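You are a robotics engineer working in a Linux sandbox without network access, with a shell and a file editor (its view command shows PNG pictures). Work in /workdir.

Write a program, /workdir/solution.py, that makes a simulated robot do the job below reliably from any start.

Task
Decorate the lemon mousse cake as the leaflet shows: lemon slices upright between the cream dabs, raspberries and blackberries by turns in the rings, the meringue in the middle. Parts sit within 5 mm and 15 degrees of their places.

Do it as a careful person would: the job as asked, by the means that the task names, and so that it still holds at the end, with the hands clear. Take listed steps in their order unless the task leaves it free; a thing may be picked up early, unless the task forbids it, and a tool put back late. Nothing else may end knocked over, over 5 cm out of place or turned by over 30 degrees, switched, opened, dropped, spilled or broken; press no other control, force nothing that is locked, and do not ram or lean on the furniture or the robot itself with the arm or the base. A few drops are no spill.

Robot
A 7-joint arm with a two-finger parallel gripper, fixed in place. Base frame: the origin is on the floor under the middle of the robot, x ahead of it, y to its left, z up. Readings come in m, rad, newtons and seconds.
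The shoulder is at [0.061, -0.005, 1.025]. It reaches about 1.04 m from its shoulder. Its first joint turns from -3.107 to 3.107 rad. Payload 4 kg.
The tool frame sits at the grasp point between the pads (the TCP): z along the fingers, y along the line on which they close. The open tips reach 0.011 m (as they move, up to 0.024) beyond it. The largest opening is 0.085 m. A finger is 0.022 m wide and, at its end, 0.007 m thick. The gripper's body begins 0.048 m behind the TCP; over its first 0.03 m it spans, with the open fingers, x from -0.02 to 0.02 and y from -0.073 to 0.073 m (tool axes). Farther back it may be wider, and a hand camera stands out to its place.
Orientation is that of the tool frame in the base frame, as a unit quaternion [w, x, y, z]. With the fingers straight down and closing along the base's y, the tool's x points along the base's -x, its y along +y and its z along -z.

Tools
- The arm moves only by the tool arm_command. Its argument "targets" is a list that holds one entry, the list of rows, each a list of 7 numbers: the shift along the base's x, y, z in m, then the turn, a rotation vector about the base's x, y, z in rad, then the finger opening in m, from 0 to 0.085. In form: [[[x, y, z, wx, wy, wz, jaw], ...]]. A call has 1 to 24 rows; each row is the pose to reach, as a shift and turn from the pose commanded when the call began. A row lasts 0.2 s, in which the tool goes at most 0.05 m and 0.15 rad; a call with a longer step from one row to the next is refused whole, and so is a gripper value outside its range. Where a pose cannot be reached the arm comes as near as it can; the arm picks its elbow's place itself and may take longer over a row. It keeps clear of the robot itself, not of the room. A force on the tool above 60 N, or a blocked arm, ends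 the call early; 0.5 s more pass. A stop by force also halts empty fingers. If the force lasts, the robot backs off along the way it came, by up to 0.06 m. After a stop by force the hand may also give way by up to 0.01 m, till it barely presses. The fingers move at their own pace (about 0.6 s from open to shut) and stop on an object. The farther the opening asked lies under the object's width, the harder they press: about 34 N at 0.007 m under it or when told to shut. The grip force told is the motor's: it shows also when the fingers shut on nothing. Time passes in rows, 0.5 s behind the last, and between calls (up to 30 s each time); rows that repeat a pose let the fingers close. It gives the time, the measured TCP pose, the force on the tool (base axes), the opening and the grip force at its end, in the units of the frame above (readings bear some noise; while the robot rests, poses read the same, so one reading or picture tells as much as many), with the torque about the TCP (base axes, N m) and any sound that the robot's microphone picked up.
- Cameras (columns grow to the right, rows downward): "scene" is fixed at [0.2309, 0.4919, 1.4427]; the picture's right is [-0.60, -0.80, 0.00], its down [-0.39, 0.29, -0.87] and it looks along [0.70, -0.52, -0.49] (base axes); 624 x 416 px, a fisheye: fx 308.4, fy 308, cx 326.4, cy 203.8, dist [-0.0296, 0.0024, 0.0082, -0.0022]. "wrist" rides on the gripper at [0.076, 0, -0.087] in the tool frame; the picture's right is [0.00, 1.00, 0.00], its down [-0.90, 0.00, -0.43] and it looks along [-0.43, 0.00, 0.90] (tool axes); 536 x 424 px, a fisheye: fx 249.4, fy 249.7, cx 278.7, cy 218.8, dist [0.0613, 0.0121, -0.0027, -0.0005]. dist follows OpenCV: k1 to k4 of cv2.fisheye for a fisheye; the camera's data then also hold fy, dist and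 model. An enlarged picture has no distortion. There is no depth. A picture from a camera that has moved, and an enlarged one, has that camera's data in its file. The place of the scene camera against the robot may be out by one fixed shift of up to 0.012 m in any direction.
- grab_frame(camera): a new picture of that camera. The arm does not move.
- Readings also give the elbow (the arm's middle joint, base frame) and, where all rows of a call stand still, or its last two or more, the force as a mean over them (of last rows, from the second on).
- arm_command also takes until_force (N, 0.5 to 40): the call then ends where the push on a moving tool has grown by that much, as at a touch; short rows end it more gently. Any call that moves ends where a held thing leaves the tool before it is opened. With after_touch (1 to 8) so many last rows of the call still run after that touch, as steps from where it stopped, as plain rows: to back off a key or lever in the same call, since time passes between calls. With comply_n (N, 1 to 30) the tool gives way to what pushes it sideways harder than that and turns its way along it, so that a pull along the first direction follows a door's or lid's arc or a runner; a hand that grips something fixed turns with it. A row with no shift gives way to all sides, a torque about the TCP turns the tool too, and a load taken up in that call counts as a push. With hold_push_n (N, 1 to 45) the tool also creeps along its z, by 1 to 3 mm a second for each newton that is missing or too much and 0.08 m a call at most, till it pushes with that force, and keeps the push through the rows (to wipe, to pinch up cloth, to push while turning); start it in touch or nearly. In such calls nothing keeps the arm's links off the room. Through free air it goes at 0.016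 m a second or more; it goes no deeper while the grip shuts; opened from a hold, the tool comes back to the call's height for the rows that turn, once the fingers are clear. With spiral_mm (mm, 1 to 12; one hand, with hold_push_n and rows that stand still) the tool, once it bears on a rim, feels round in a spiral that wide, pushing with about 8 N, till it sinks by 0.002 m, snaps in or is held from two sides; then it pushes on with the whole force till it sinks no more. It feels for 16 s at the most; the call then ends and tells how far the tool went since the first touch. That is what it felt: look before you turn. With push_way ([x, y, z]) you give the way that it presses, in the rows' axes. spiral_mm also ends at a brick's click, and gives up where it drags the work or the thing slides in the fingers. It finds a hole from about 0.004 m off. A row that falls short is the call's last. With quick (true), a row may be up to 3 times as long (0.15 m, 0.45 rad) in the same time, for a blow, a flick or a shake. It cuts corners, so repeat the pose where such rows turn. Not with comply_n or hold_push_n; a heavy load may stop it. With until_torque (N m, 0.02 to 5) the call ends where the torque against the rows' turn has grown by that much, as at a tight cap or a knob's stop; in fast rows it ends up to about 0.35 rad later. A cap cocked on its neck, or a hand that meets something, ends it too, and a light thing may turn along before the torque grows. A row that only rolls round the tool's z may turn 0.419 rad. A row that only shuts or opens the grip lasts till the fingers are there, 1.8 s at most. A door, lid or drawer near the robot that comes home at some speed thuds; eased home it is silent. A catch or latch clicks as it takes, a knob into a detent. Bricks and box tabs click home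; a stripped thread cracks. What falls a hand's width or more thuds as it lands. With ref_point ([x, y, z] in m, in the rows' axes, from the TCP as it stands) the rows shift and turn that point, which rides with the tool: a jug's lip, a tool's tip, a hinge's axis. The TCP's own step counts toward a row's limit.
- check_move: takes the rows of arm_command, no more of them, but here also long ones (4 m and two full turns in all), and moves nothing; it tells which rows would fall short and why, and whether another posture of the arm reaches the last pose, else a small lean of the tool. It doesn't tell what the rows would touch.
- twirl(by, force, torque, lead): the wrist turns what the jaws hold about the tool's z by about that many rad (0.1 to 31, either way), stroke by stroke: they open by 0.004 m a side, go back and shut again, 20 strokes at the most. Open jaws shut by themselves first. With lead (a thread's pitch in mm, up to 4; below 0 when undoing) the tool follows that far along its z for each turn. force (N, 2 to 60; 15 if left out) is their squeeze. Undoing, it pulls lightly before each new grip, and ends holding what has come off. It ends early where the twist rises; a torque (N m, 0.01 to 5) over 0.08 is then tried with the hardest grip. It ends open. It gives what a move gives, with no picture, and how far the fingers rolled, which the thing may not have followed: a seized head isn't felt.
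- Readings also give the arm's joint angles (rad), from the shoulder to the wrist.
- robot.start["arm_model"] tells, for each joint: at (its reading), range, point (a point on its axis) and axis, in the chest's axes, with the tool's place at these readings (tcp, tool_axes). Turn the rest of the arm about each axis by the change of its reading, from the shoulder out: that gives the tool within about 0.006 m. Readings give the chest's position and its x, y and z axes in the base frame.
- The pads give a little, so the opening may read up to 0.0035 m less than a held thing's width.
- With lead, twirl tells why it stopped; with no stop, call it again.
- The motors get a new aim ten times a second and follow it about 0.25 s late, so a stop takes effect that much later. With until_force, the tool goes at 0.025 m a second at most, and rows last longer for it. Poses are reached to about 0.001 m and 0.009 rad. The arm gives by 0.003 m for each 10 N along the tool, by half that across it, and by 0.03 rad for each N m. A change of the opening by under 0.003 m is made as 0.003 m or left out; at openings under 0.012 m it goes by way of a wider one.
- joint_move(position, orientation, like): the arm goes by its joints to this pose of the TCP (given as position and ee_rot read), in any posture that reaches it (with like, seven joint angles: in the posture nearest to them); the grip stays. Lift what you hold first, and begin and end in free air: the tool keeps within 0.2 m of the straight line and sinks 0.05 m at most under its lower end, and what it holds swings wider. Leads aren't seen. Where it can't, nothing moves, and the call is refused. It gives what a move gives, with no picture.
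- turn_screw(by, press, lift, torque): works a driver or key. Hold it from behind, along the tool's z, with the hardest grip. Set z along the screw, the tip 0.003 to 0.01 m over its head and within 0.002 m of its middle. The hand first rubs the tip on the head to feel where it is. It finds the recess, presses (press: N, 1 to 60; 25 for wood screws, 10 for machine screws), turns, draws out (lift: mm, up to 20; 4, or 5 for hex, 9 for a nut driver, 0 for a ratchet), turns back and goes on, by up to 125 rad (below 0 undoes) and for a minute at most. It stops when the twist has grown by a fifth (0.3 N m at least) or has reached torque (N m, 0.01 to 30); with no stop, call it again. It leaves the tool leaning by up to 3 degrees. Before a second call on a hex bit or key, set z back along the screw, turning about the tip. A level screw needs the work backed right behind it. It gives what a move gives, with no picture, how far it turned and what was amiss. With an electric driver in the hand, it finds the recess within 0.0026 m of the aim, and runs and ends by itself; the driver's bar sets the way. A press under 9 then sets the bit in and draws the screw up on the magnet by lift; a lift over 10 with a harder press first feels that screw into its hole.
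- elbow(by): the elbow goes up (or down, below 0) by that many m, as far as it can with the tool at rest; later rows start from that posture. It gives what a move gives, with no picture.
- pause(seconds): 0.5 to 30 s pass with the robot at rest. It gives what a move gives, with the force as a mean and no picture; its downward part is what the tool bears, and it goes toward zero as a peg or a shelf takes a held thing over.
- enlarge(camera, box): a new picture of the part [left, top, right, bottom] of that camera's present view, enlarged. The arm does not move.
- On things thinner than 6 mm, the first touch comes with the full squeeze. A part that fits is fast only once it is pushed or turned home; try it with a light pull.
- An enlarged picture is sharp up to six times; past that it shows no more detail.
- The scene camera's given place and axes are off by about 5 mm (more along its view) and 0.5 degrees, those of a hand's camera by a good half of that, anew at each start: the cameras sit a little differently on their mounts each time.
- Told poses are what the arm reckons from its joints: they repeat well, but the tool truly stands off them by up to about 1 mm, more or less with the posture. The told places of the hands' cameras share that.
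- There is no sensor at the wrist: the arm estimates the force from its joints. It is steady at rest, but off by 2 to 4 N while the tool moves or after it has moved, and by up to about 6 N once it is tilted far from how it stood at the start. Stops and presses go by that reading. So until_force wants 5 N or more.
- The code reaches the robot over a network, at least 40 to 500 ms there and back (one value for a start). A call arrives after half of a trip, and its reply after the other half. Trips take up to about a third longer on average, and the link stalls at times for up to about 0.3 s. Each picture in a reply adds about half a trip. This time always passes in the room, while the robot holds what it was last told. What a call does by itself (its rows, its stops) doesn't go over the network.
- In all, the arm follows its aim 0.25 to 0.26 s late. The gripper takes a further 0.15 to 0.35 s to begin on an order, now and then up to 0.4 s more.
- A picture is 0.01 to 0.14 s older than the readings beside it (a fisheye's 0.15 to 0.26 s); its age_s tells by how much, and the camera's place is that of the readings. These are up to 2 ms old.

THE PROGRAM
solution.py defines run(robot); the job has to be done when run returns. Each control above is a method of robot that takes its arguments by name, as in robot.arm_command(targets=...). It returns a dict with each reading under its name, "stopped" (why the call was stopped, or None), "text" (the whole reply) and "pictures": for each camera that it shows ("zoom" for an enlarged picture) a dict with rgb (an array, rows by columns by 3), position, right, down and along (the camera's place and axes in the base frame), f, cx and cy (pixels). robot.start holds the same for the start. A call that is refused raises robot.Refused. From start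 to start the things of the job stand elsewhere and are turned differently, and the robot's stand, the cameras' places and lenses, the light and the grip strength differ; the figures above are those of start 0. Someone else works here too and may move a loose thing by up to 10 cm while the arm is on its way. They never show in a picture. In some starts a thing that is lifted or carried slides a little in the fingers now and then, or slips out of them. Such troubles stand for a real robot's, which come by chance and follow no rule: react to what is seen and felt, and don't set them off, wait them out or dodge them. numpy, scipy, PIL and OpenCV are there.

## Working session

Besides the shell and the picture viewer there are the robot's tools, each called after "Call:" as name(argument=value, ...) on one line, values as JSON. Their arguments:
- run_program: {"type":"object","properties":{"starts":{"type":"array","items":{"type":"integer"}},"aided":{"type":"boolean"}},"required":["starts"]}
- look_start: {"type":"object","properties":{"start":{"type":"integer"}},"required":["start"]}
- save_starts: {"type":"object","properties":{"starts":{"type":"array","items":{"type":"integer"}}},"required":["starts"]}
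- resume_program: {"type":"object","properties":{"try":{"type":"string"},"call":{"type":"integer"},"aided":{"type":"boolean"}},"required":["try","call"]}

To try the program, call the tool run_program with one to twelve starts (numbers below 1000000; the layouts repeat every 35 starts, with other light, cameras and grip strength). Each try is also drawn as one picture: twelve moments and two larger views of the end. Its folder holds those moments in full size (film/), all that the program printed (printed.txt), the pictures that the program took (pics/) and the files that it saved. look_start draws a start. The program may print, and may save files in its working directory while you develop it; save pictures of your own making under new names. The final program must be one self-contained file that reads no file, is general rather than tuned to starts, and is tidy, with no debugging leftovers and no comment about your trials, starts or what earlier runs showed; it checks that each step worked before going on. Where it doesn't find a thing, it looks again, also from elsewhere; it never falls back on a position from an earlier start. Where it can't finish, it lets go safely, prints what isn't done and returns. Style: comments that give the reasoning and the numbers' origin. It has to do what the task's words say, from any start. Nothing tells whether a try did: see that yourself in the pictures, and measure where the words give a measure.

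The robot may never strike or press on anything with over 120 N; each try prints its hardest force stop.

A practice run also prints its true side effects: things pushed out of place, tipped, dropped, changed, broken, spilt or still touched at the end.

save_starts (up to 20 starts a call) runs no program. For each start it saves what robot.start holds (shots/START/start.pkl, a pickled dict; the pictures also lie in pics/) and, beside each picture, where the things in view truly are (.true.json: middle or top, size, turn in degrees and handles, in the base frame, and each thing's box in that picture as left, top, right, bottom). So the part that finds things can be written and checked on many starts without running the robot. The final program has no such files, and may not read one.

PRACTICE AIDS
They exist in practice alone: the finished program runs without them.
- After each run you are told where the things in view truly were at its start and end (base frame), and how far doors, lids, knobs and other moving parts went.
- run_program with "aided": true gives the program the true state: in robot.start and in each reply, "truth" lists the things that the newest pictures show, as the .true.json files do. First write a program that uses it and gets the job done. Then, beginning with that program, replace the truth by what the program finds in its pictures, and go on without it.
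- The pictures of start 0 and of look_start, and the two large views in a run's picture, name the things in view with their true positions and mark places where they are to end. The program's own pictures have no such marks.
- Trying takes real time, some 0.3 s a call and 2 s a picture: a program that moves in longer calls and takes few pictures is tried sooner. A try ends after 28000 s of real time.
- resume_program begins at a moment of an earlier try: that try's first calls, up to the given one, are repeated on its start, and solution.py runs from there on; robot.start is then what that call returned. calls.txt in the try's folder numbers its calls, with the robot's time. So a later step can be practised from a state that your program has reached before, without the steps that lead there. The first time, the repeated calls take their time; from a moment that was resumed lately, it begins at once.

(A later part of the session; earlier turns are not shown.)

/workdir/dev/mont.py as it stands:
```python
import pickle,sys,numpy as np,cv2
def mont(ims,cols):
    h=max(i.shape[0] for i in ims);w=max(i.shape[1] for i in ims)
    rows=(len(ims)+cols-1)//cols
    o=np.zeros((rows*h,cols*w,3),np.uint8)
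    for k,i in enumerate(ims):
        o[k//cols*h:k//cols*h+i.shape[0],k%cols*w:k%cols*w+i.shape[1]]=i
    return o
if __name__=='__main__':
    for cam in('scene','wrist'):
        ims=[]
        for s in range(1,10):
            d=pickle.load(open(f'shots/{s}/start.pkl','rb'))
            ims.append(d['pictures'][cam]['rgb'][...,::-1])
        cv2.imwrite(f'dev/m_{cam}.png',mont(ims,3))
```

Call:
run_program(starts=[3], aided=true)

```text
start 3: the program ran to its end; ended at 16 s after 16 calls; force stops 0; side effects: none; picture: runs/004_start3/film.png
truly, at the start (base frame, m): lemon mousse cake middle [0.591, 0.334, 0.784], turned -47.0 degrees; lemon slice middle [0.4, 0.426, 0.76], turned -162.0 degrees; lemon slice middle [0.39, 0.456, 0.76], turned -162.0 degrees; lemon slice middle [0.38, 0.485, 0.76], turned -162.0 degrees; lemon slice middle [0.37, 0.515, 0.76], turned -162.0 degrees; lemon slice middle [0.36, 0.544, 0.76], turned -162.0 degrees; lemon slice middle [0.351, 0.573, 0.76], turned -162.0 degrees; raspberry middle [0.713, 0.122, 0.759], turned 39.0 degrees; blackberry middle [0.802, 0.205, 0.75], turned 139.0 degrees; raspberry middle [0.879, 0.095, 0.759], turned -25.0 degrees; raspberry middle [0.626, 0.139, 0.751], turned -109.0 degrees; blackberry middle [0.771, 0.0, 0.753], turned -108.0 degrees; toasted meringue middle [0.843, 0.11, 0.764], turned -35.0 degrees; fruit slice rack middle [0.375, 0.5, 0.748], turned -72.0 degrees
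truly, at the end (base frame, m): lemon mousse cake middle [0.591, 0.334, 0.784], turned -47.0 degrees; lemon slice middle [0.4, 0.426, 0.76], turned -162.0 degrees; lemon slice middle [0.39, 0.456, 0.76], turned -162.0 degrees; lemon slice middle [0.38, 0.485, 0.76], turned -162.0 degrees; lemon slice middle [0.37, 0.515, 0.76], turned -162.0 degrees; lemon slice middle [0.36, 0.544, 0.76], turned -162.0 degrees; lemon slice middle [0.351, 0.573, 0.76], turned -162.0 degrees; raspberry middle [0.713, 0.122, 0.759], turned 39.0 degrees; blackberry middle [0.802, 0.205, 0.75], turned 139.0 degrees; raspberry middle [0.879, 0.095, 0.759], turned -25.0 degrees; blackberry middle [0.709, 0.226, 0.753], turned -156.0 degrees; raspberry middle [0.626, 0.139, 0.751], turned -109.0 degrees; blackberry middle [0.771, 0.0, 0.753], turned -108.0 degrees; toasted meringue middle [0.843, 0.11, 0.764], turned -35.0 degrees; china berry board middle [0.781, 0.121, 0.744], turned -41.0 degrees; cake leaflet middle [0.87, 0.515, 0.873], turned -65.0 degrees
: [0.748, 0.769]}, {'name': 'raspberry', 'centre': [0.626, 0.139, 0.751], 'size': [0.02, 0.02, 0.021], 'yaw': -109.0, 'tilt': 0, 'foot_top_z': [0.74, 0.761]}, {'name': 'blackberry', 'centre': [0.771, 0.0, 0.753], 'size': [0.02, 0.02, 0.025], 'yaw': -108.0, 'tilt': 0, 'foot_top_z': [0.74, 0.765]}, {'name': 'toasted meringue', 'centre': [0.843, 0.11, 0.764], 'size': [0.031, 0.031, 0.032], 'yaw': -35.0, 'tilt': 0, 'foot_top_z': [0.748, 0.78]}, {'name': 'fruit slice rack', 'centre': [0.375, 0.5, 0.748], 'size': [0.19, 0.08, 0.016], 'yaw': -72.0, 'tilt': 0, 'foot_top_z': [0.74, 0.756]}, {'name': 'china berry board', 'centre': [0.781, 0.121, 0.744], 'size': [0.19, 0.11, 0.008], 'yaw': -41.0, 'tilt': 0, 'foot_top_z': [0.74, 0.748]}]
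2.16 times; it has an f, cx and cy of its own
{'position': array([0.4762, 0.2207, 1.1085]), 'right': array([-7.070e-01,  7.072e-01, -2.000e-04]), 'down': array([0.3547, 0.3548, 0.8651]), 'along': array([ 0.6118,  0.6115, -0.5017]), 'f': 538.3, 'cx': 264.3, 'cy': 341.7, 'age_s': 0.186, 'rgb': (536, 536, 3)}
clock: 8.0
position: [0.6283, 0.3704, 1.0112]
ee_rot: [0.04, -0.381, 0.924, 0.019]
contact_force: [1.0, -0.8, 1.1]
ft_torque: [0.05, 0.15, 0.01]
grip_width: 0.0851
grip_force: 0.0
joint angles: [0.38, 1.187, -1.728, 0.447, 1.543, 1.894, 3.06]
elbow: [0.4249, 0.1318, 1.1881]
out of reach, approached as far as the arm can: row 1 (row 1: joint 7 at its end (1 is at the shoulder); short by 0.013 m and 0.087 rad)
joints allow a turn about the tool's z of: [6.109, 0.0]
chest position: [-0.0002, -0.0, 1.0249]
chest axes: [[1.0, 0.0, 0.0], [0.0, 1.0, 0.0], [0.0, 0.0, 1.0]]
clock: 10.3
position: [0.4206, 0.5445, 0.9608]
ee_rot: [0.24, -0.367, 0.893, 0.096]
contact_force: [-0.2, -1.2, 0.2]
ft_torque: [0.13, 0.01, -0.04]
grip_width: 0.0851
grip_force: 0.0
joint angles: [0.424, 1.244, -1.731, 1.473, 1.737, 1.541, 2.007]
elbow: [0.4269, 0.1511, 1.1661]
joints allow a turn about the tool's z of: [5.236, -1.047]
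chest position: [-0.0002, -0.0, 1.0249]
chest axes: [[1.0, 0.0, 0.0], [0.0, 1.0, 0.0], [0.0, 0.0, 1.0]]
clock: 15.8
position: [0.7365, 0.2237, 0.9609]
ee_rot: [0.24, -0.365, 0.894, 0.101]
contact_force: [-0.3, -0.2, 0.1]
ft_torque: [0.03, -0.03, 0.02]
grip_width: 0.0851
grip_force: 0.1
joint angles: [-0.232, 1.454, -2.037, 1.161, 1.726, 1.52, 2.995]
elbow: [0.4628, -0.1099, 1.0789]
joints allow a turn about the tool's z of: [6.109, 0.0]
chest position: [-0.0002, -0.0, 1.0249]
chest axes: [[1.0, 0.0, 0.0], [0.0, 1.0, 0.0], [0.0, 0.0, 1.0]]
```

```bash
cd /workdir; ls runs/004_start3 runs/004_start3/*; cat runs/004_start3/calls.txt | cut -c1-200; head -c 2500 runs/004_start3/printed.txt
```

```text
runs/004_start3/calls.txt
runs/004_start3/film.png
runs/004_start3/printed.txt
runs/004_start3/solution.py

runs/004_start3:
calls.txt
film
film.png
pics
printed.txt
solution.py

runs/004_start3/film:
00_0s.png
01_0s.png
02_7s.png
03_7s.png
04_7s.png
05_7s.png
06_15s.png
07_15s.png
08_15s.png
09_15s.png
10_16s.png
11_16s.png

runs/004_start3/pics:
000_scene.json
000_scene.png
000_wrist.json
000_wrist.png
001_zoom.json
001_zoom.png
002_zoom.json
002_zoom.png
003_zoom.json
003_zoom.png
004_zoom.json
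004_zoom.png
006_zoom.json
006_zoom.png
009_zoom.json
009_zoom.png
011_zoom.json
011_zoom.png
013_zoom.json
013_zoom.png
018_zoom.json
018_zoom.png
1 0.1 s enlarge
2 0.3 s enlarge
3 0.6 s enlarge
4 0.8 s enlarge
5 3.4 s arm_command
6 3.6 s enlarge
7 6.6 s arm_command
8 6.7 s enlarge
9 8.0 s arm_command
10 8.1 s enlarge
11 10.3 s arm_command
12 10.5 s enlarge
13 11.6 s arm_command
14 14.6 s arm_command
15 15.8 s arm_command
16 16.0 s enlarge
dict_keys(['stopped', 'text', 'clock', 'position', 'ee_rot', 'contact_force', 'ft_torque', 'grip_width', 'grip_force', 'joint angles', 'elbow', 'chest position', 'chest axes', 'truth', 'pictures', 'arm_model'])
clock: 3.4
position: [0.5562, 0.2993, 1.0805]
ee_rot: [0.274, -0.366, 0.882, 0.113]
contact_force: [-0.6, -0.2, 0.5]
ft_torque: [-0.08, -0.21, -0.05]
grip_width: 0.0851
grip_force: 0.1
joint angles: [-0.276, 0.463, -1.07, 1.583, 0.463, 0.745, 3.058]
elbow: [0.2328, -0.0581, 1.4041]
joints allow a turn about the tool's z of: [6.283, -0.524]
chest position: [-0.0002, -0.0, 1.0249]
chest axes: [[1.0, 0.0, 0.0], [0.0, 1.0, 0.0], [0.0, 0.0, 1.0]]
dict_keys(['stopped', 'text', 'clock', 'position', 'ee_rot', 'contact_force', 'ft_torque', 'grip_width', 'grip_force', 'joint angles', 'elbow', "joints allow a turn about the tool's z of", 'chest position', 'chest axes', 'truth', 'pictures']) dict_keys([])
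[{'name': 'lemon mousse cake', 'centre': [0.591, 0.334, 0.784], 'size': [0.233, 0.233, 0.088], 'yaw': -47.0, 'tilt': 0, 'foot_top_z': [0.74, 0.828]}, {'name': 'lemon slice', 'centre': [0.4, 0.426, 0.76], 'size': [0.05, 0.005, 0.025], 'yaw': -162.0, 'tilt': 0, 'foot_top_z': [0.748, 0.773]}, {'name': 'lemon slice', 'centre': [0.39, 0.456, 0.76], 'size': [0.05, 0.005, 0.025], 'yaw': -162.0, 'tilt': 0, 'foot_top_z': [0.748, 0.773]}, {'name': 'lemon slice', 'centre': [0.38, 0.485, 0.76], 'size': [0.05, 0.005, 0.025], 'yaw': -162.0, 'tilt': 0, 'foot_top_z': [0.748, 0.773]}, {'name': 'lemon slice', 'centre': [0.37, 0.515, 0.76], 'size': [0.05, 0.005, 0.025], 'yaw': -162.0, 'tilt': 0, 'foot_top_z': [0.748, 0.773]}, {'name': 'lemon slice', 'centre': [0.36, 0.544, 0.76], 'size': [0.05, 0.005, 0.025], 'yaw': -162.0, 'tilt': 0, 'foot_top_z': [0.748, 0.773]}, {'name': 'lemon slice', 'centre': [0.351, 0.573, 0.76], 'size': [0.05, 0.005, 0.025], 'yaw': -162.0, 'tilt': 0, 'foot_top_z': [0.748, 0.773]}, {'name': 'raspberry', 'centre': [0.713, 0.122, 0.759], 'size': [0.02, 0.02, 0.021], 'yaw': 39.0, 'tilt': 0, 'foot_top_z': [0.748, 0.769]}, {'name': 'blackberry', 'centre': [0.802, 0.205, 0.75], 'size': [0.02, 0.02, 0.025], 'yaw': 139.0, 'tilt': 90, 'foot_top_z': [0.736, 0.764]}, {'name': 'raspberry', 'centre': [0.879, 0.095, 0.759], 'size': [0.02, 0.02, 0.021], 'yaw': -25.0, 'tilt': 0, 'foot_top_z': [0.748, 0.769]}, {'name': 'raspberry', 'centre': [0.626, 0.139, 0.751], 'size': [0.02, 0.02, 0.021], 'yaw': -109.0, 'tilt': 0, 'foot_top_z': [0.74, 0.761]}, {'name': 'blackberry', '
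```

View /workdir/runs/004_start3/film.png

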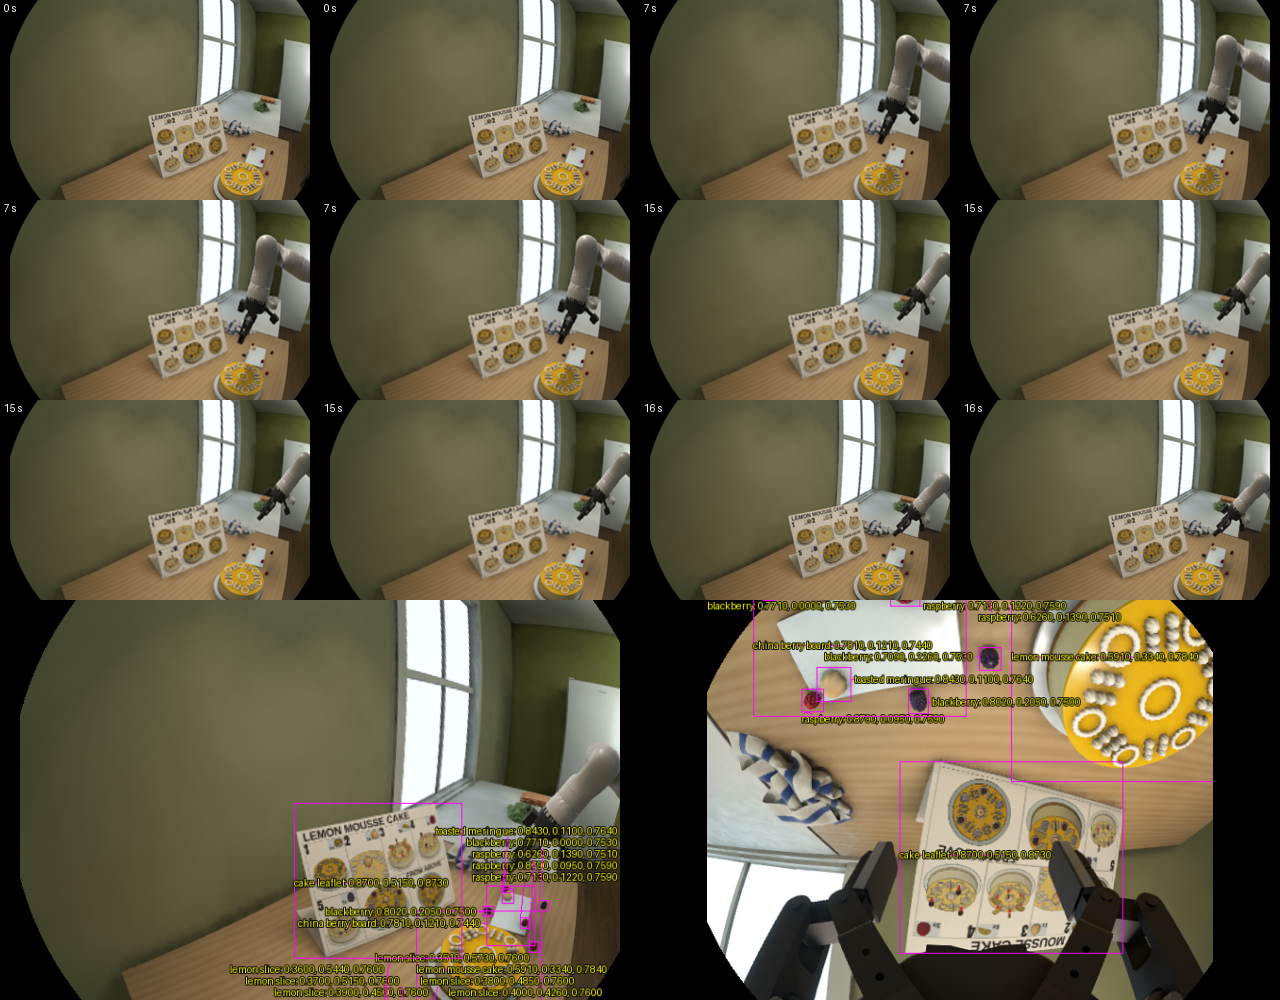

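```bash
cd /workdir; cat > dev/m.py <<'E'
import sys,cv2
sys.path.insert(0,'/workdir/dev')
from mont import mont
out=sys.argv[1];cols=int(sys.argv[2])
cv2.imwrite(out,mont([cv2.imread(f) for f in sys.argv[3:]],cols))
E
cd runs/004_start3/pics; python3 /workdir/dev/m.py /workdir/dev/a.png 2 00[1-4]_zoom.png;  python3 /workdir/dev/m.py /workdir/dev/b.png 3 006_zoom.png 009_zoom.png 01*_zoom.png
```

```text
(no output)
```

View /workdir/dev/a.png

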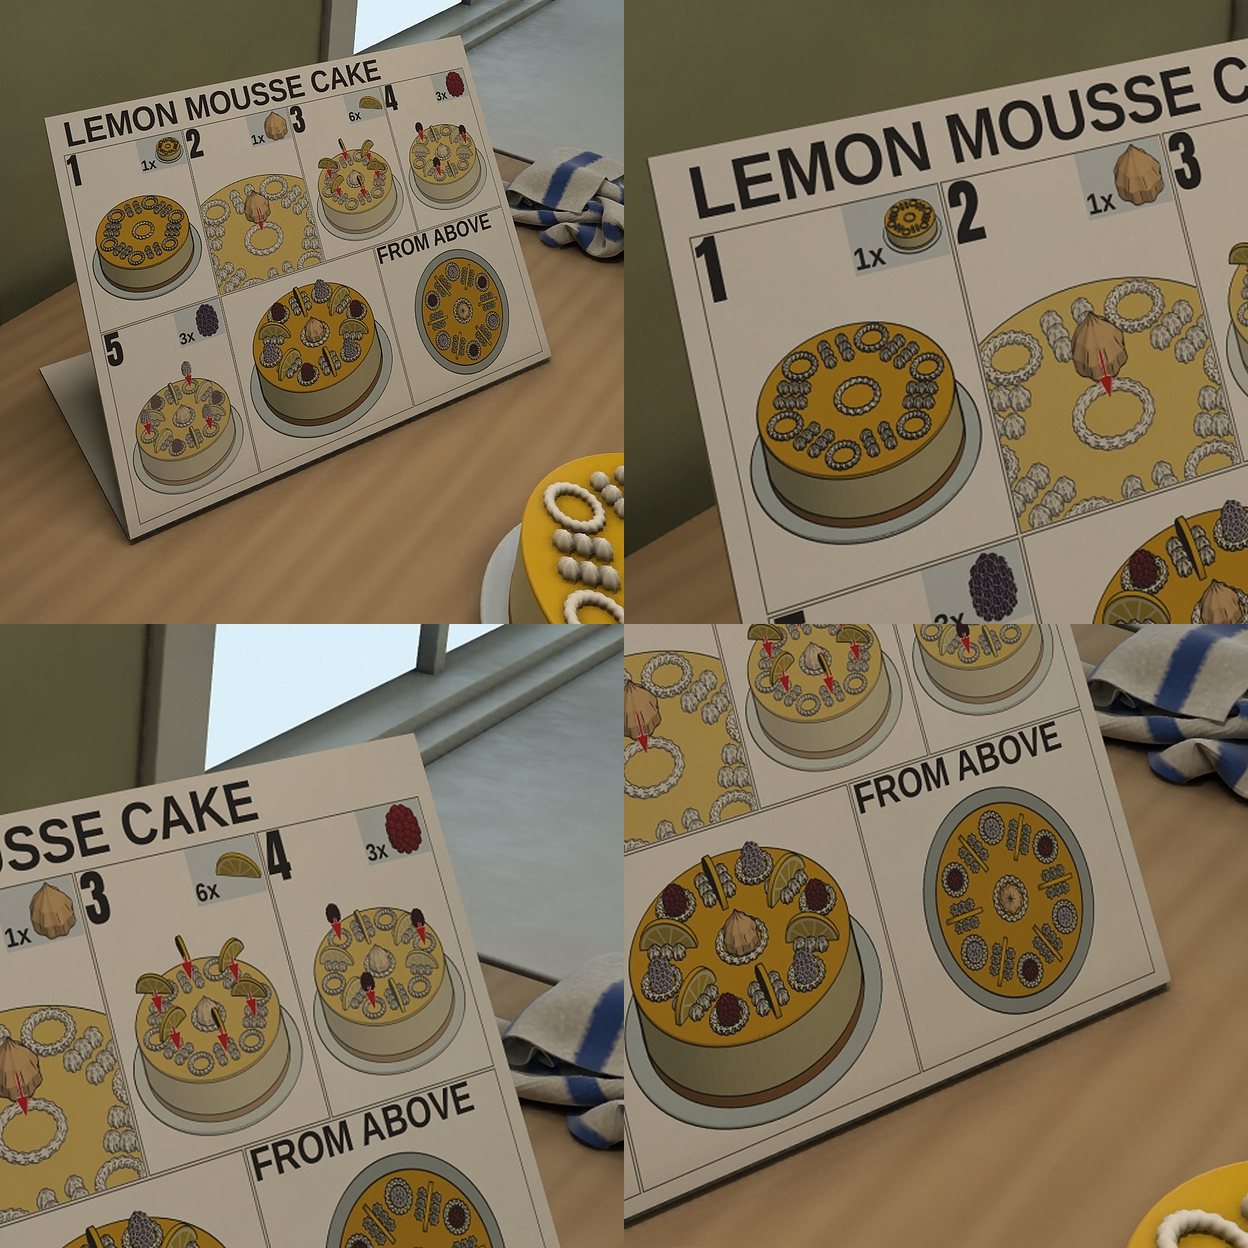

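View /workdir/dev/b.png

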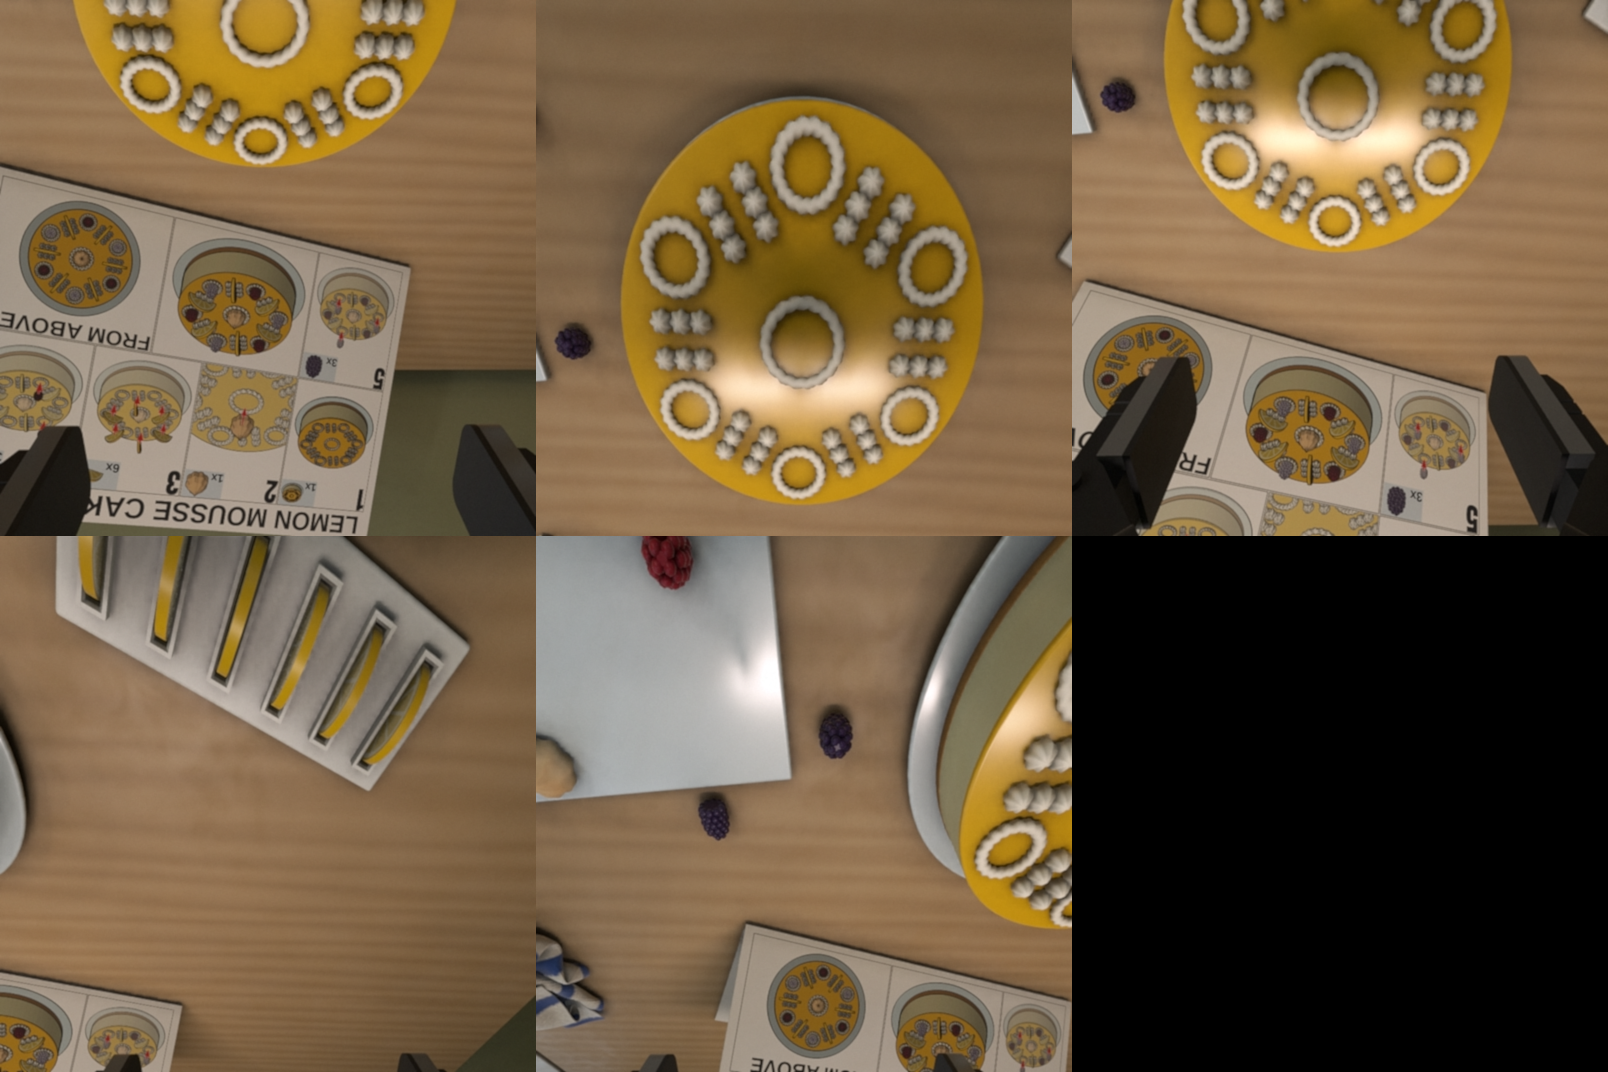

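```bash
cd /workdir; cat > dev/base.py <<'E'
import numpy as np, cv2, json, pickle, time
from scipy.spatial.transform import Rotation as Rot
def q2R(q): return Rot.from_quat([q[1],q[2],q[3],q[0]])
def ori(psi,pitch=0.0):
    # psi: heading of tool x (camera side). pitch>0: fingers point toward camera side
    return Rot.from_euler('z',psi)*Rot.from_euler('y',-pitch)*Rot.from_euler('x',np.pi)
def wrap(a): return (a+np.pi)%(2*np.pi)-np.pi
CAM=np.array([0.076,0,-0.087])
LOG=[]
class Arm:
    def __init__(s,robot):
        s.r=robot; s.take(robot.start); s.jaw=min(0.085,robot.start['grip_width'])
        x=s.R.apply([1,0,0]); az=np.arctan2(s.p[1],s.p[0]); g=az+s.q[6]
        s.psi=g+wrap(np.arctan2(x[1],x[0])-g); s.pitch=np.arcsin(x[2])
    def take(s,r):
        s.last=r; s.p=np.array(r['position'],float); s.R=q2R(r['ee_rot']); s.q=np.array(r['joint angles'])
    def go(s,p=None,psi=None,pitch=None,jaw=None,step=0.04,rstep=0.14,hold=0,**kw):
        p=s.p if p is None else np.array(p,float); jaw=s.jaw if jaw is None else jaw
        az=np.arctan2(p[1],p[0])
        psi=s.psi if psi is None else az+wrap(psi-az); pitch=s.pitch if pitch is None else pitch
        p0,a0,b0=s.p.copy(),s.psi,s.pitch
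        n=max(1,int(np.ceil(max(np.linalg.norm(p-p0)/step,np.hypot(psi-a0,pitch-b0)/rstep))))
        done=0
        while done<n:
            m=min(20,n-done); rows=[]
            for i in range(done+1,done+m+1):
                t=i/n
                rows.append([*(p0+(p-p0)*t-s.p),*(ori(a0+(psi-a0)*t,b0+(pitch-b0)*t)*s.R.inv()).as_rotvec(),jaw])
            rows+=[rows[-1]]*hold
            s.take(s.r.arm_command(targets=[[[float(x) for x in r] for r in rows]],**kw))
            done+=m
            if s.last['stopped']:
                print('stopped',s.last['stopped']); break
        s.psi,s.pitch,s.jaw=psi,pitch,jaw
        e=(ori(psi,pitch)*s.R.inv()).as_rotvec()
        print('go t=%.1f'%s.last['clock'],np.round(p,4),'psi %.2f pitch %.2f'%(psi,pitch),'err',np.round((s.p-p)*1e3,1),np.round(e,3),'q',np.round(s.q,2),'w',s.last['grip_width'],s.last['grip_force'],s.last['contact_force'],[l for l in s.last['text'].split('\n') if ':' not in l or 'reach' in l])
        return s.last
    def aim(s,T,d,psi,pitch,off=0.0,**kw):
        R=ori(psi,pitch); ang=0.446+off
        v=R.apply([-np.sin(ang),0,np.cos(ang)])
        return s.go(np.array(T)-d*v-R.apply(CAM),psi,pitch,**kw)
    def frame(s):
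        r=s.r.grab_frame(camera='wrist'); s.cam=r['pictures']['wrist']; s.rec(r,'wrist'); return r
    def rec(s,r,k):
        LOG.append(dict(pic=r['pictures'][k],p=s.p,R=s.R.as_matrix(),truth=r.get('truth'),w=s.last['grip_width']))
    def zoom(s,T,rad):
        c=s.r.start['pictures']['wrist']; R0=q2R(s.r.start['ee_rot'])
        dR=s.R*R0.inv(); pos=s.p+dR.apply(c['position']-np.array(s.r.start['position']))
        A=dR.apply(np.array([c['right'],c['down'],c['along']])); v=A@(np.array(T)-pos)
        th=np.arctan2(np.hypot(v[0],v[1]),v[2]); k=c['dist']; td=th*(1+k[0]*th**2+k[1]*th**4)
        u=c['cx']+c['f']*td*v[0]/np.hypot(v[0],v[1]); w=c['cy']+c['f']*td*v[1]/np.hypot(v[0],v[1])
        h=c['f']*rad/np.linalg.norm(v)
        r=s.r.enlarge(camera='wrist',box=[int(max(0,u-h)),int(max(0,w-h)),int(min(536,u+h)),int(min(424,w+h))]); s.rec(r,'zoom'); return r
def save(): pickle.dump(LOG,open('log.pkl','wb'))
E
cat dev/base.py > solution.py; cat >> solution.py <<'E'
def run(robot):
    a=Arm(robot)
    C=np.array([0.505,0.387,0.815])
    a.go([0.4,0.25,1.1],np.pi/4,0)
    a.frame()
    a.aim([0.5,0.35,0.74],0.45,np.pi/4,0.2); a.frame()
    for psi in (np.pi/4,np.pi/4+1.6,np.pi/4-1.6):
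        a.aim(C,0.22,psi,0,off=-0.2); a.go(); a.frame(); a.zoom(C,0.11)
    a.aim(C,0.22,np.pi/4+2.6,-0.6,off=-0.1); a.zoom(C,0.11); a.zoom(C,0.04)
    a.go(a.p+[0,0,0.1],pitch=0)
    for T in ([0.59,0.274,0.749],[0.763,0.095,0.75],[0.684,0.079,0.751],[0.661,0.223,0.761],[0.733,0.175,0.764]):
        a.go([T[0],T[1],0.92],-np.pi/4-1.0,0)
        a.aim(T,0.2,-np.pi/4-1.0,0.0,off=-0.446); a.zoom(T,0.025)
        a.aim(T,0.2,-np.pi/4-1.0,-0.7,off=0); a.zoom(T,0.025)
    save()
E
```

```text
(no output)
```

Call:
run_program(starts=[0], aided=true)

```text
start 0: the program ran to its end; ended at 74 s after 49 calls; force stops 0; side effects: none; picture: runs/005_start0/film.png
truly, at the start (base frame, m): lemon mousse cake middle [0.505, 0.387, 0.784], turned -46.0 degrees; lemon slice middle [0.375, 0.536, 0.76], turned -154.0 degrees; lemon slice middle [0.361, 0.564, 0.76], turned -154.0 degrees; lemon slice middle [0.347, 0.592, 0.76], turned -154.0 degrees; lemon slice middle [0.333, 0.62, 0.76], turned -154.0 degrees; lemon slice middle [0.32, 0.648, 0.76], turned -154.0 degrees; lemon slice middle [0.306, 0.675, 0.76], turned -154.0 degrees; raspberry middle [0.59, 0.274, 0.749], turned -100.0 degrees; blackberry middle [0.763, 0.095, 0.75], turned -134.0 degrees; raspberry middle [0.684, 0.079, 0.751], turned -63.0 degrees; blackberry middle [0.521, 0.175, 0.753], turned -17.0 degrees; blackberry middle [0.661, 0.223, 0.761], turned 16.0 degrees; toasted meringue middle [0.733, 0.175, 0.764], turned 135.0 degrees
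truly, at the end (base frame, m): lemon mousse cake middle [0.505, 0.387, 0.784], turned -46.0 degrees; lemon slice middle [0.375, 0.536, 0.76], turned -154.0 degrees; lemon slice middle [0.361, 0.564, 0.76], turned -154.0 degrees; lemon slice middle [0.347, 0.592, 0.76], turned -154.0 degrees; lemon slice middle [0.333, 0.62, 0.76], turned -154.0 degrees; lemon slice middle [0.32, 0.648, 0.76], turned -154.0 degrees; lemon slice middle [0.306, 0.675, 0.76], turned -154.0 degrees; raspberry middle [0.59, 0.274, 0.749], turned -100.0 degrees; blackberry middle [0.763, 0.095, 0.75], turned -134.0 degrees; raspberry middle [0.684, 0.079, 0.751], turned -63.0 degrees; blackberry middle [0.521, 0.175, 0.753], turned -17.0 degrees; raspberry middle [0.816, 0.168, 0.751], turned 141.0 degrees; blackberry middle [0.661, 0.223, 0.761], turned 16.0 degrees; toasted meringue middle [0.733, 0.175, 0.764], turned 135.0 degrees; china berry board middle [0.684, 0.189, 0.744], turned -45.0 degrees; striped tea towel middle [1.025, 0.205, 0.763], its own corners [[1.048, 0.182, 0.741], [1.061, 0.325, 0.749], [0.984, 0.242, 0.779], [0.978, 0.032, 0.741]], 21% lying open
-0.4  0.4] [ 0.001  0.003 -0.001] q [-0.31  0.89 -0.53  1.76 -0.63  0.48 -1.24] w 0.0852 0.0 [2.3, -0.4, -2.1] []
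go t=48.6 [0.763 0.095 0.92 ] psi -1.79 pitch 0.00 err [-0.8 -0.5 -1.2] [-0.001  0.007  0.004] q [ 0.14  1.27  0.18  0.04 -0.18  1.82 -1.92] w 0.0852 0.0 [1.8, 0.9, -0.6] []
go t=49.4 [0.7792 0.1693 0.863 ] psi -1.79 pitch 0.00 err [-17.1 -74.6  56. ] [-0.001  0.007  0.004] q [ 0.14  1.27  0.18  0.04 -0.18  1.82 -1.92] w 0.0852 0.0 [1.8, 0.9, -0.6] ['out of reach, approached as far as the arm can: row 1 (row 1: joint 4 at its end (1 is at the shoulder); short by 0.032 m and 0.017 rad)']
go t=51.8 [0.7485 0.0285 0.8148] psi -1.79 pitch -0.70 err [ 0.2 -0.4  0.2] [-0.003 -0.     0.002] q [-0.32  1.18 -0.19  0.87 -0.56  1.19 -1.31] w 0.0852 0.1 [2.4, -1.2, -2.4] []
go t=54.4 [0.684 0.079 0.92 ] psi -1.79 pitch 0.00 err [-0.5 -0.9 -2.1] [0.003 0.003 0.001] q [ 0.2   0.87  0.18  0.93 -0.14  1.35 -1.83] w 0.0852 0.0 [1.4, -0.7, 1.7] []
go t=56.4 [0.7002 0.1533 0.864 ] psi -1.79 pitch 0.00 err [0.2 0.9 2.4] [-0.003 -0.003  0.001] q [ 0.3   1.    0.18  0.82 -0.16  1.34 -1.94] w 0.0852 0.2 [1.7, -0.9, -1.6] []
go t=58.2 [0.6695 0.0125 0.8158] psi -1.79 pitch -0.70 err [0.9 1.7 2. ] [ 0.001  0.006 -0.009] q [-0.44  1.02 -0.27  1.26 -0.56  1.02 -1.15] w 0.0852 0.0 [1.1, -1.1, -3.7] []
go t=61.0 [0.661 0.223 0.92 ] psi -1.79 pitch 0.00 err [-0.2 -2.6 -3. ] [ 0.003 -0.     0.006] q [ 0.41  0.91  0.17  0.85 -0.13  1.4  -2.08] w 0.0852 0.0 [1.4, -0.7, -0.6] []
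go t=63.0 [0.6772 0.2973 0.874 ] psi -1.79 pitch 0.00 err [-0.4  1.8  1.1] [ 0.003 -0.    -0.002] q [ 0.5   1.09  0.18  0.6  -0.15  1.46 -2.18] w 0.0852 0.0 [1.2, 0.7, -1.0] []
go t=65.8 [0.6465 0.1565 0.8258] psi -1.79 pitch -0.70 err [-0.4  0.5 -0.4] [-0.004  0.002  0.   ] q [-0.32  0.95 -0.45  1.48 -0.52  0.72 -1.33] w 0.0852 0.1 [1.6, -1.0, -3.2] []
go t=68.8 [0.733 0.175 0.92 ] psi -1.79 pitch 0.00 err [ 0.1 -1.7 -0.5] [-0.002 -0.007  0.004] q [ 0.26  1.15  0.08  0.32 -0.08  1.68 -2.02] w 0.0852 0.1 [0.9, 0.3, -0.2] []
go t=70.9 [0.7492 0.2493 0.877 ] psi -1.79 pitch 0.00 err [ -7.8 -25.5  13.6] [0.003 0.015 0.001] q [ 0.32  1.31  0.15  0.04 -0.14  1.78 -2.1 ] w 0.0852 0.1 [1.1, -2.2, 1.0] ['out of reach, approached as far as the arm can: row 3 (row 3: joint 4 at its end (1 is at the shoulder); short by 0.03 m and 0.0 rad)']
go t=73.4 [0.7185 0.1085 0.8288] psi -1.79 pitch -0.70 err [0.9 1.3 1.1] [-0.001  0.004 -0.007] q [-0.26  1.06 -0.28  1.12 -0.55  1.   -1.34] w 0.0852 0.0 [1.3, -0.8, -2.0] []
```

```bash
cd /workdir; ls runs/005_start0 runs/005_start0/pics | head -80 | tr '\n' ' '; head -12 runs/005_start0/printed.txt; cd runs/005_start0/pics;  python3 /workdir/dev/m.py /workdir/dev/a.png 4 $(ls *.png | grep -v 000_ | head -10);  python3 /workdir/dev/m.py /workdir/dev/b.png 4 $(ls *.png | tail -10)
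```

```text
runs/005_start0: calls.txt film film.png log.pkl pics printed.txt solution.py  runs/005_start0/pics: 000_scene.json 000_scene.png 000_wrist.json 000_wrist.png 004_wrist.json 004_wrist.png 006_wrist.json 006_wrist.png 009_wrist.json 009_wrist.png 010_zoom.json 010_zoom.png 014_wrist.json 014_wrist.png 015_zoom.json 015_zoom.png 020_wrist.json 020_wrist.png 021_zoom.json 021_zoom.png 025_zoom.json 025_zoom.png 026_zoom.json 026_zoom.png 033_zoom.json 033_zoom.png 035_zoom.json 035_zoom.png 039_zoom.json 039_zoom.png 041_zoom.json 041_zoom.png 045_zoom.json 045_zoom.png 047_zoom.json 047_zoom.png 051_zoom.json 051_zoom.png 053_zoom.json 053_zoom.png 057_zoom.json 057_zoom.png 059_zoom.json 059_zoom.png go t=7.1 [0.4  0.25 1.1 ] psi 0.79 pitch 0.00 err [0.3 0.  0.6] [ 0.008 -0.003  0.004] q [ 0.44  0.28 -0.27  1.36  0.08  1.52  0.08] w 0.0852 0.0 [0.9, -1.1, 0.5] []
go t=9.0 [0.537  0.387  1.0761] psi 0.79 pitch 0.20 err [ 0.5 -0.1 -1.1] [0.004 0.001 0.002] q [ 0.56  0.62 -0.25  0.93  0.14  1.4   0.02] w 0.0852 0.2 [0.7, -1.2, -1.6] []
go t=10.6 [0.4891 0.3711 0.9414] psi 0.79 pitch 0.00 err [-0.3  0.4  0.9] [-0.009  0.005 -0.   ] q [ 0.59  0.7  -0.24  1.2   0.16  1.25 -0.04] w 0.0852 0.1 [1.1, -0.6, 0.2] []
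go t=11.5 [0.4888 0.3715 0.9423] psi 0.79 pitch 0.00 err [-0.1 -0.5 -0.9] [-0.001 -0.003 -0.   ] q [ 0.59  0.71 -0.24  1.19  0.16  1.27 -0.04] w 0.0852 0.1 [0.7, -0.4, 0.2] []
go t=14.9 [0.5213 0.3716 0.9414] psi 2.39 pitch 0.00 err [ 0.1 -0.4  0.3] [-0.001  0.003 -0.003] q [ 0.42  0.83 -0.59  1.06  0.43  1.36  1.45] w 0.0852 0.0 [0.2, -0.1, -0.9] []
go t=15.7 [0.5214 0.3712 0.9417] psi 2.39 pitch 0.00 err [0.  0.1 0. ] [-0.001  0.003  0.002] q [ 0.42  0.83 -0.59  1.06  0.43  1.36  1.44] w 0.0852 0.1 [0.1, -0.1, -0.8] []
go t=22.1 [0.4896 0.4033 0.9414] psi -0.81 pitch 0.00 err [-0.   0.4  0.9] [ 0.002 -0.001 -0.   ] q [ 0.82  0.75  0.15  1.09 -0.11  1.31 -1.5 ] w 0.0852 0.1 [0.4, -1.0, -0.3] []
go t=22.9 [0.4896 0.4037 0.9423] psi -0.81 pitch 0.00 err [ 0.   0.  -0.1] [-0.001 -0.002 -0.003] q [ 0.82  0.75  0.15  1.09 -0.11  1.31 -1.5 ] w 0.0852 0.1 [0.4, -1.1, -0.1] []
go t=30.8 [0.4404 0.3709 0.9148] psi 3.39 pitch -0.60 err [-0.7 -1.  -1.3] [-0.002  0.008 -0.002] q [ 0.65  0.5  -0.48  1.96  1.27  0.67  1.32] w 0.0852 0.1 [2.0, -0.6, -1.4] []
go t=33.1 [0.4397 0.3699 1.0135] psi 3.39 pitch 0.00 err [0.  0.2 0.6] [-0.001 -0.006  0.005] q [ 0.34  0.71 -0.89  1.18  0.53  1.48  2.24] w 0.0852 0.1 [2.0, 0.4, -0.5] []
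go t=42.0 [0.59  0.274 0.92 ] psi -1.79 pitch 0.00 err [0.8 0.5 0.5] [0.    0.    0.001] q [ 0.65  0.8   0.37  1.1  -0.27  1.3  -2.09] w 0.0852 0.0 [1.1, 0.2, -0.4] []
go t=43.2 [0.6062 0.3483 0.862 ] psi -1.79 pitch 0.00 err [ 0.1  0.2 -0.7] [ 0.003 -0.003  0.001] q [ 0.7   0.98  0.36  0.9  -0.3   1.31 -2.2 ] w 0.0852 0.0 [0.7, -0.6, -1.1] []
```

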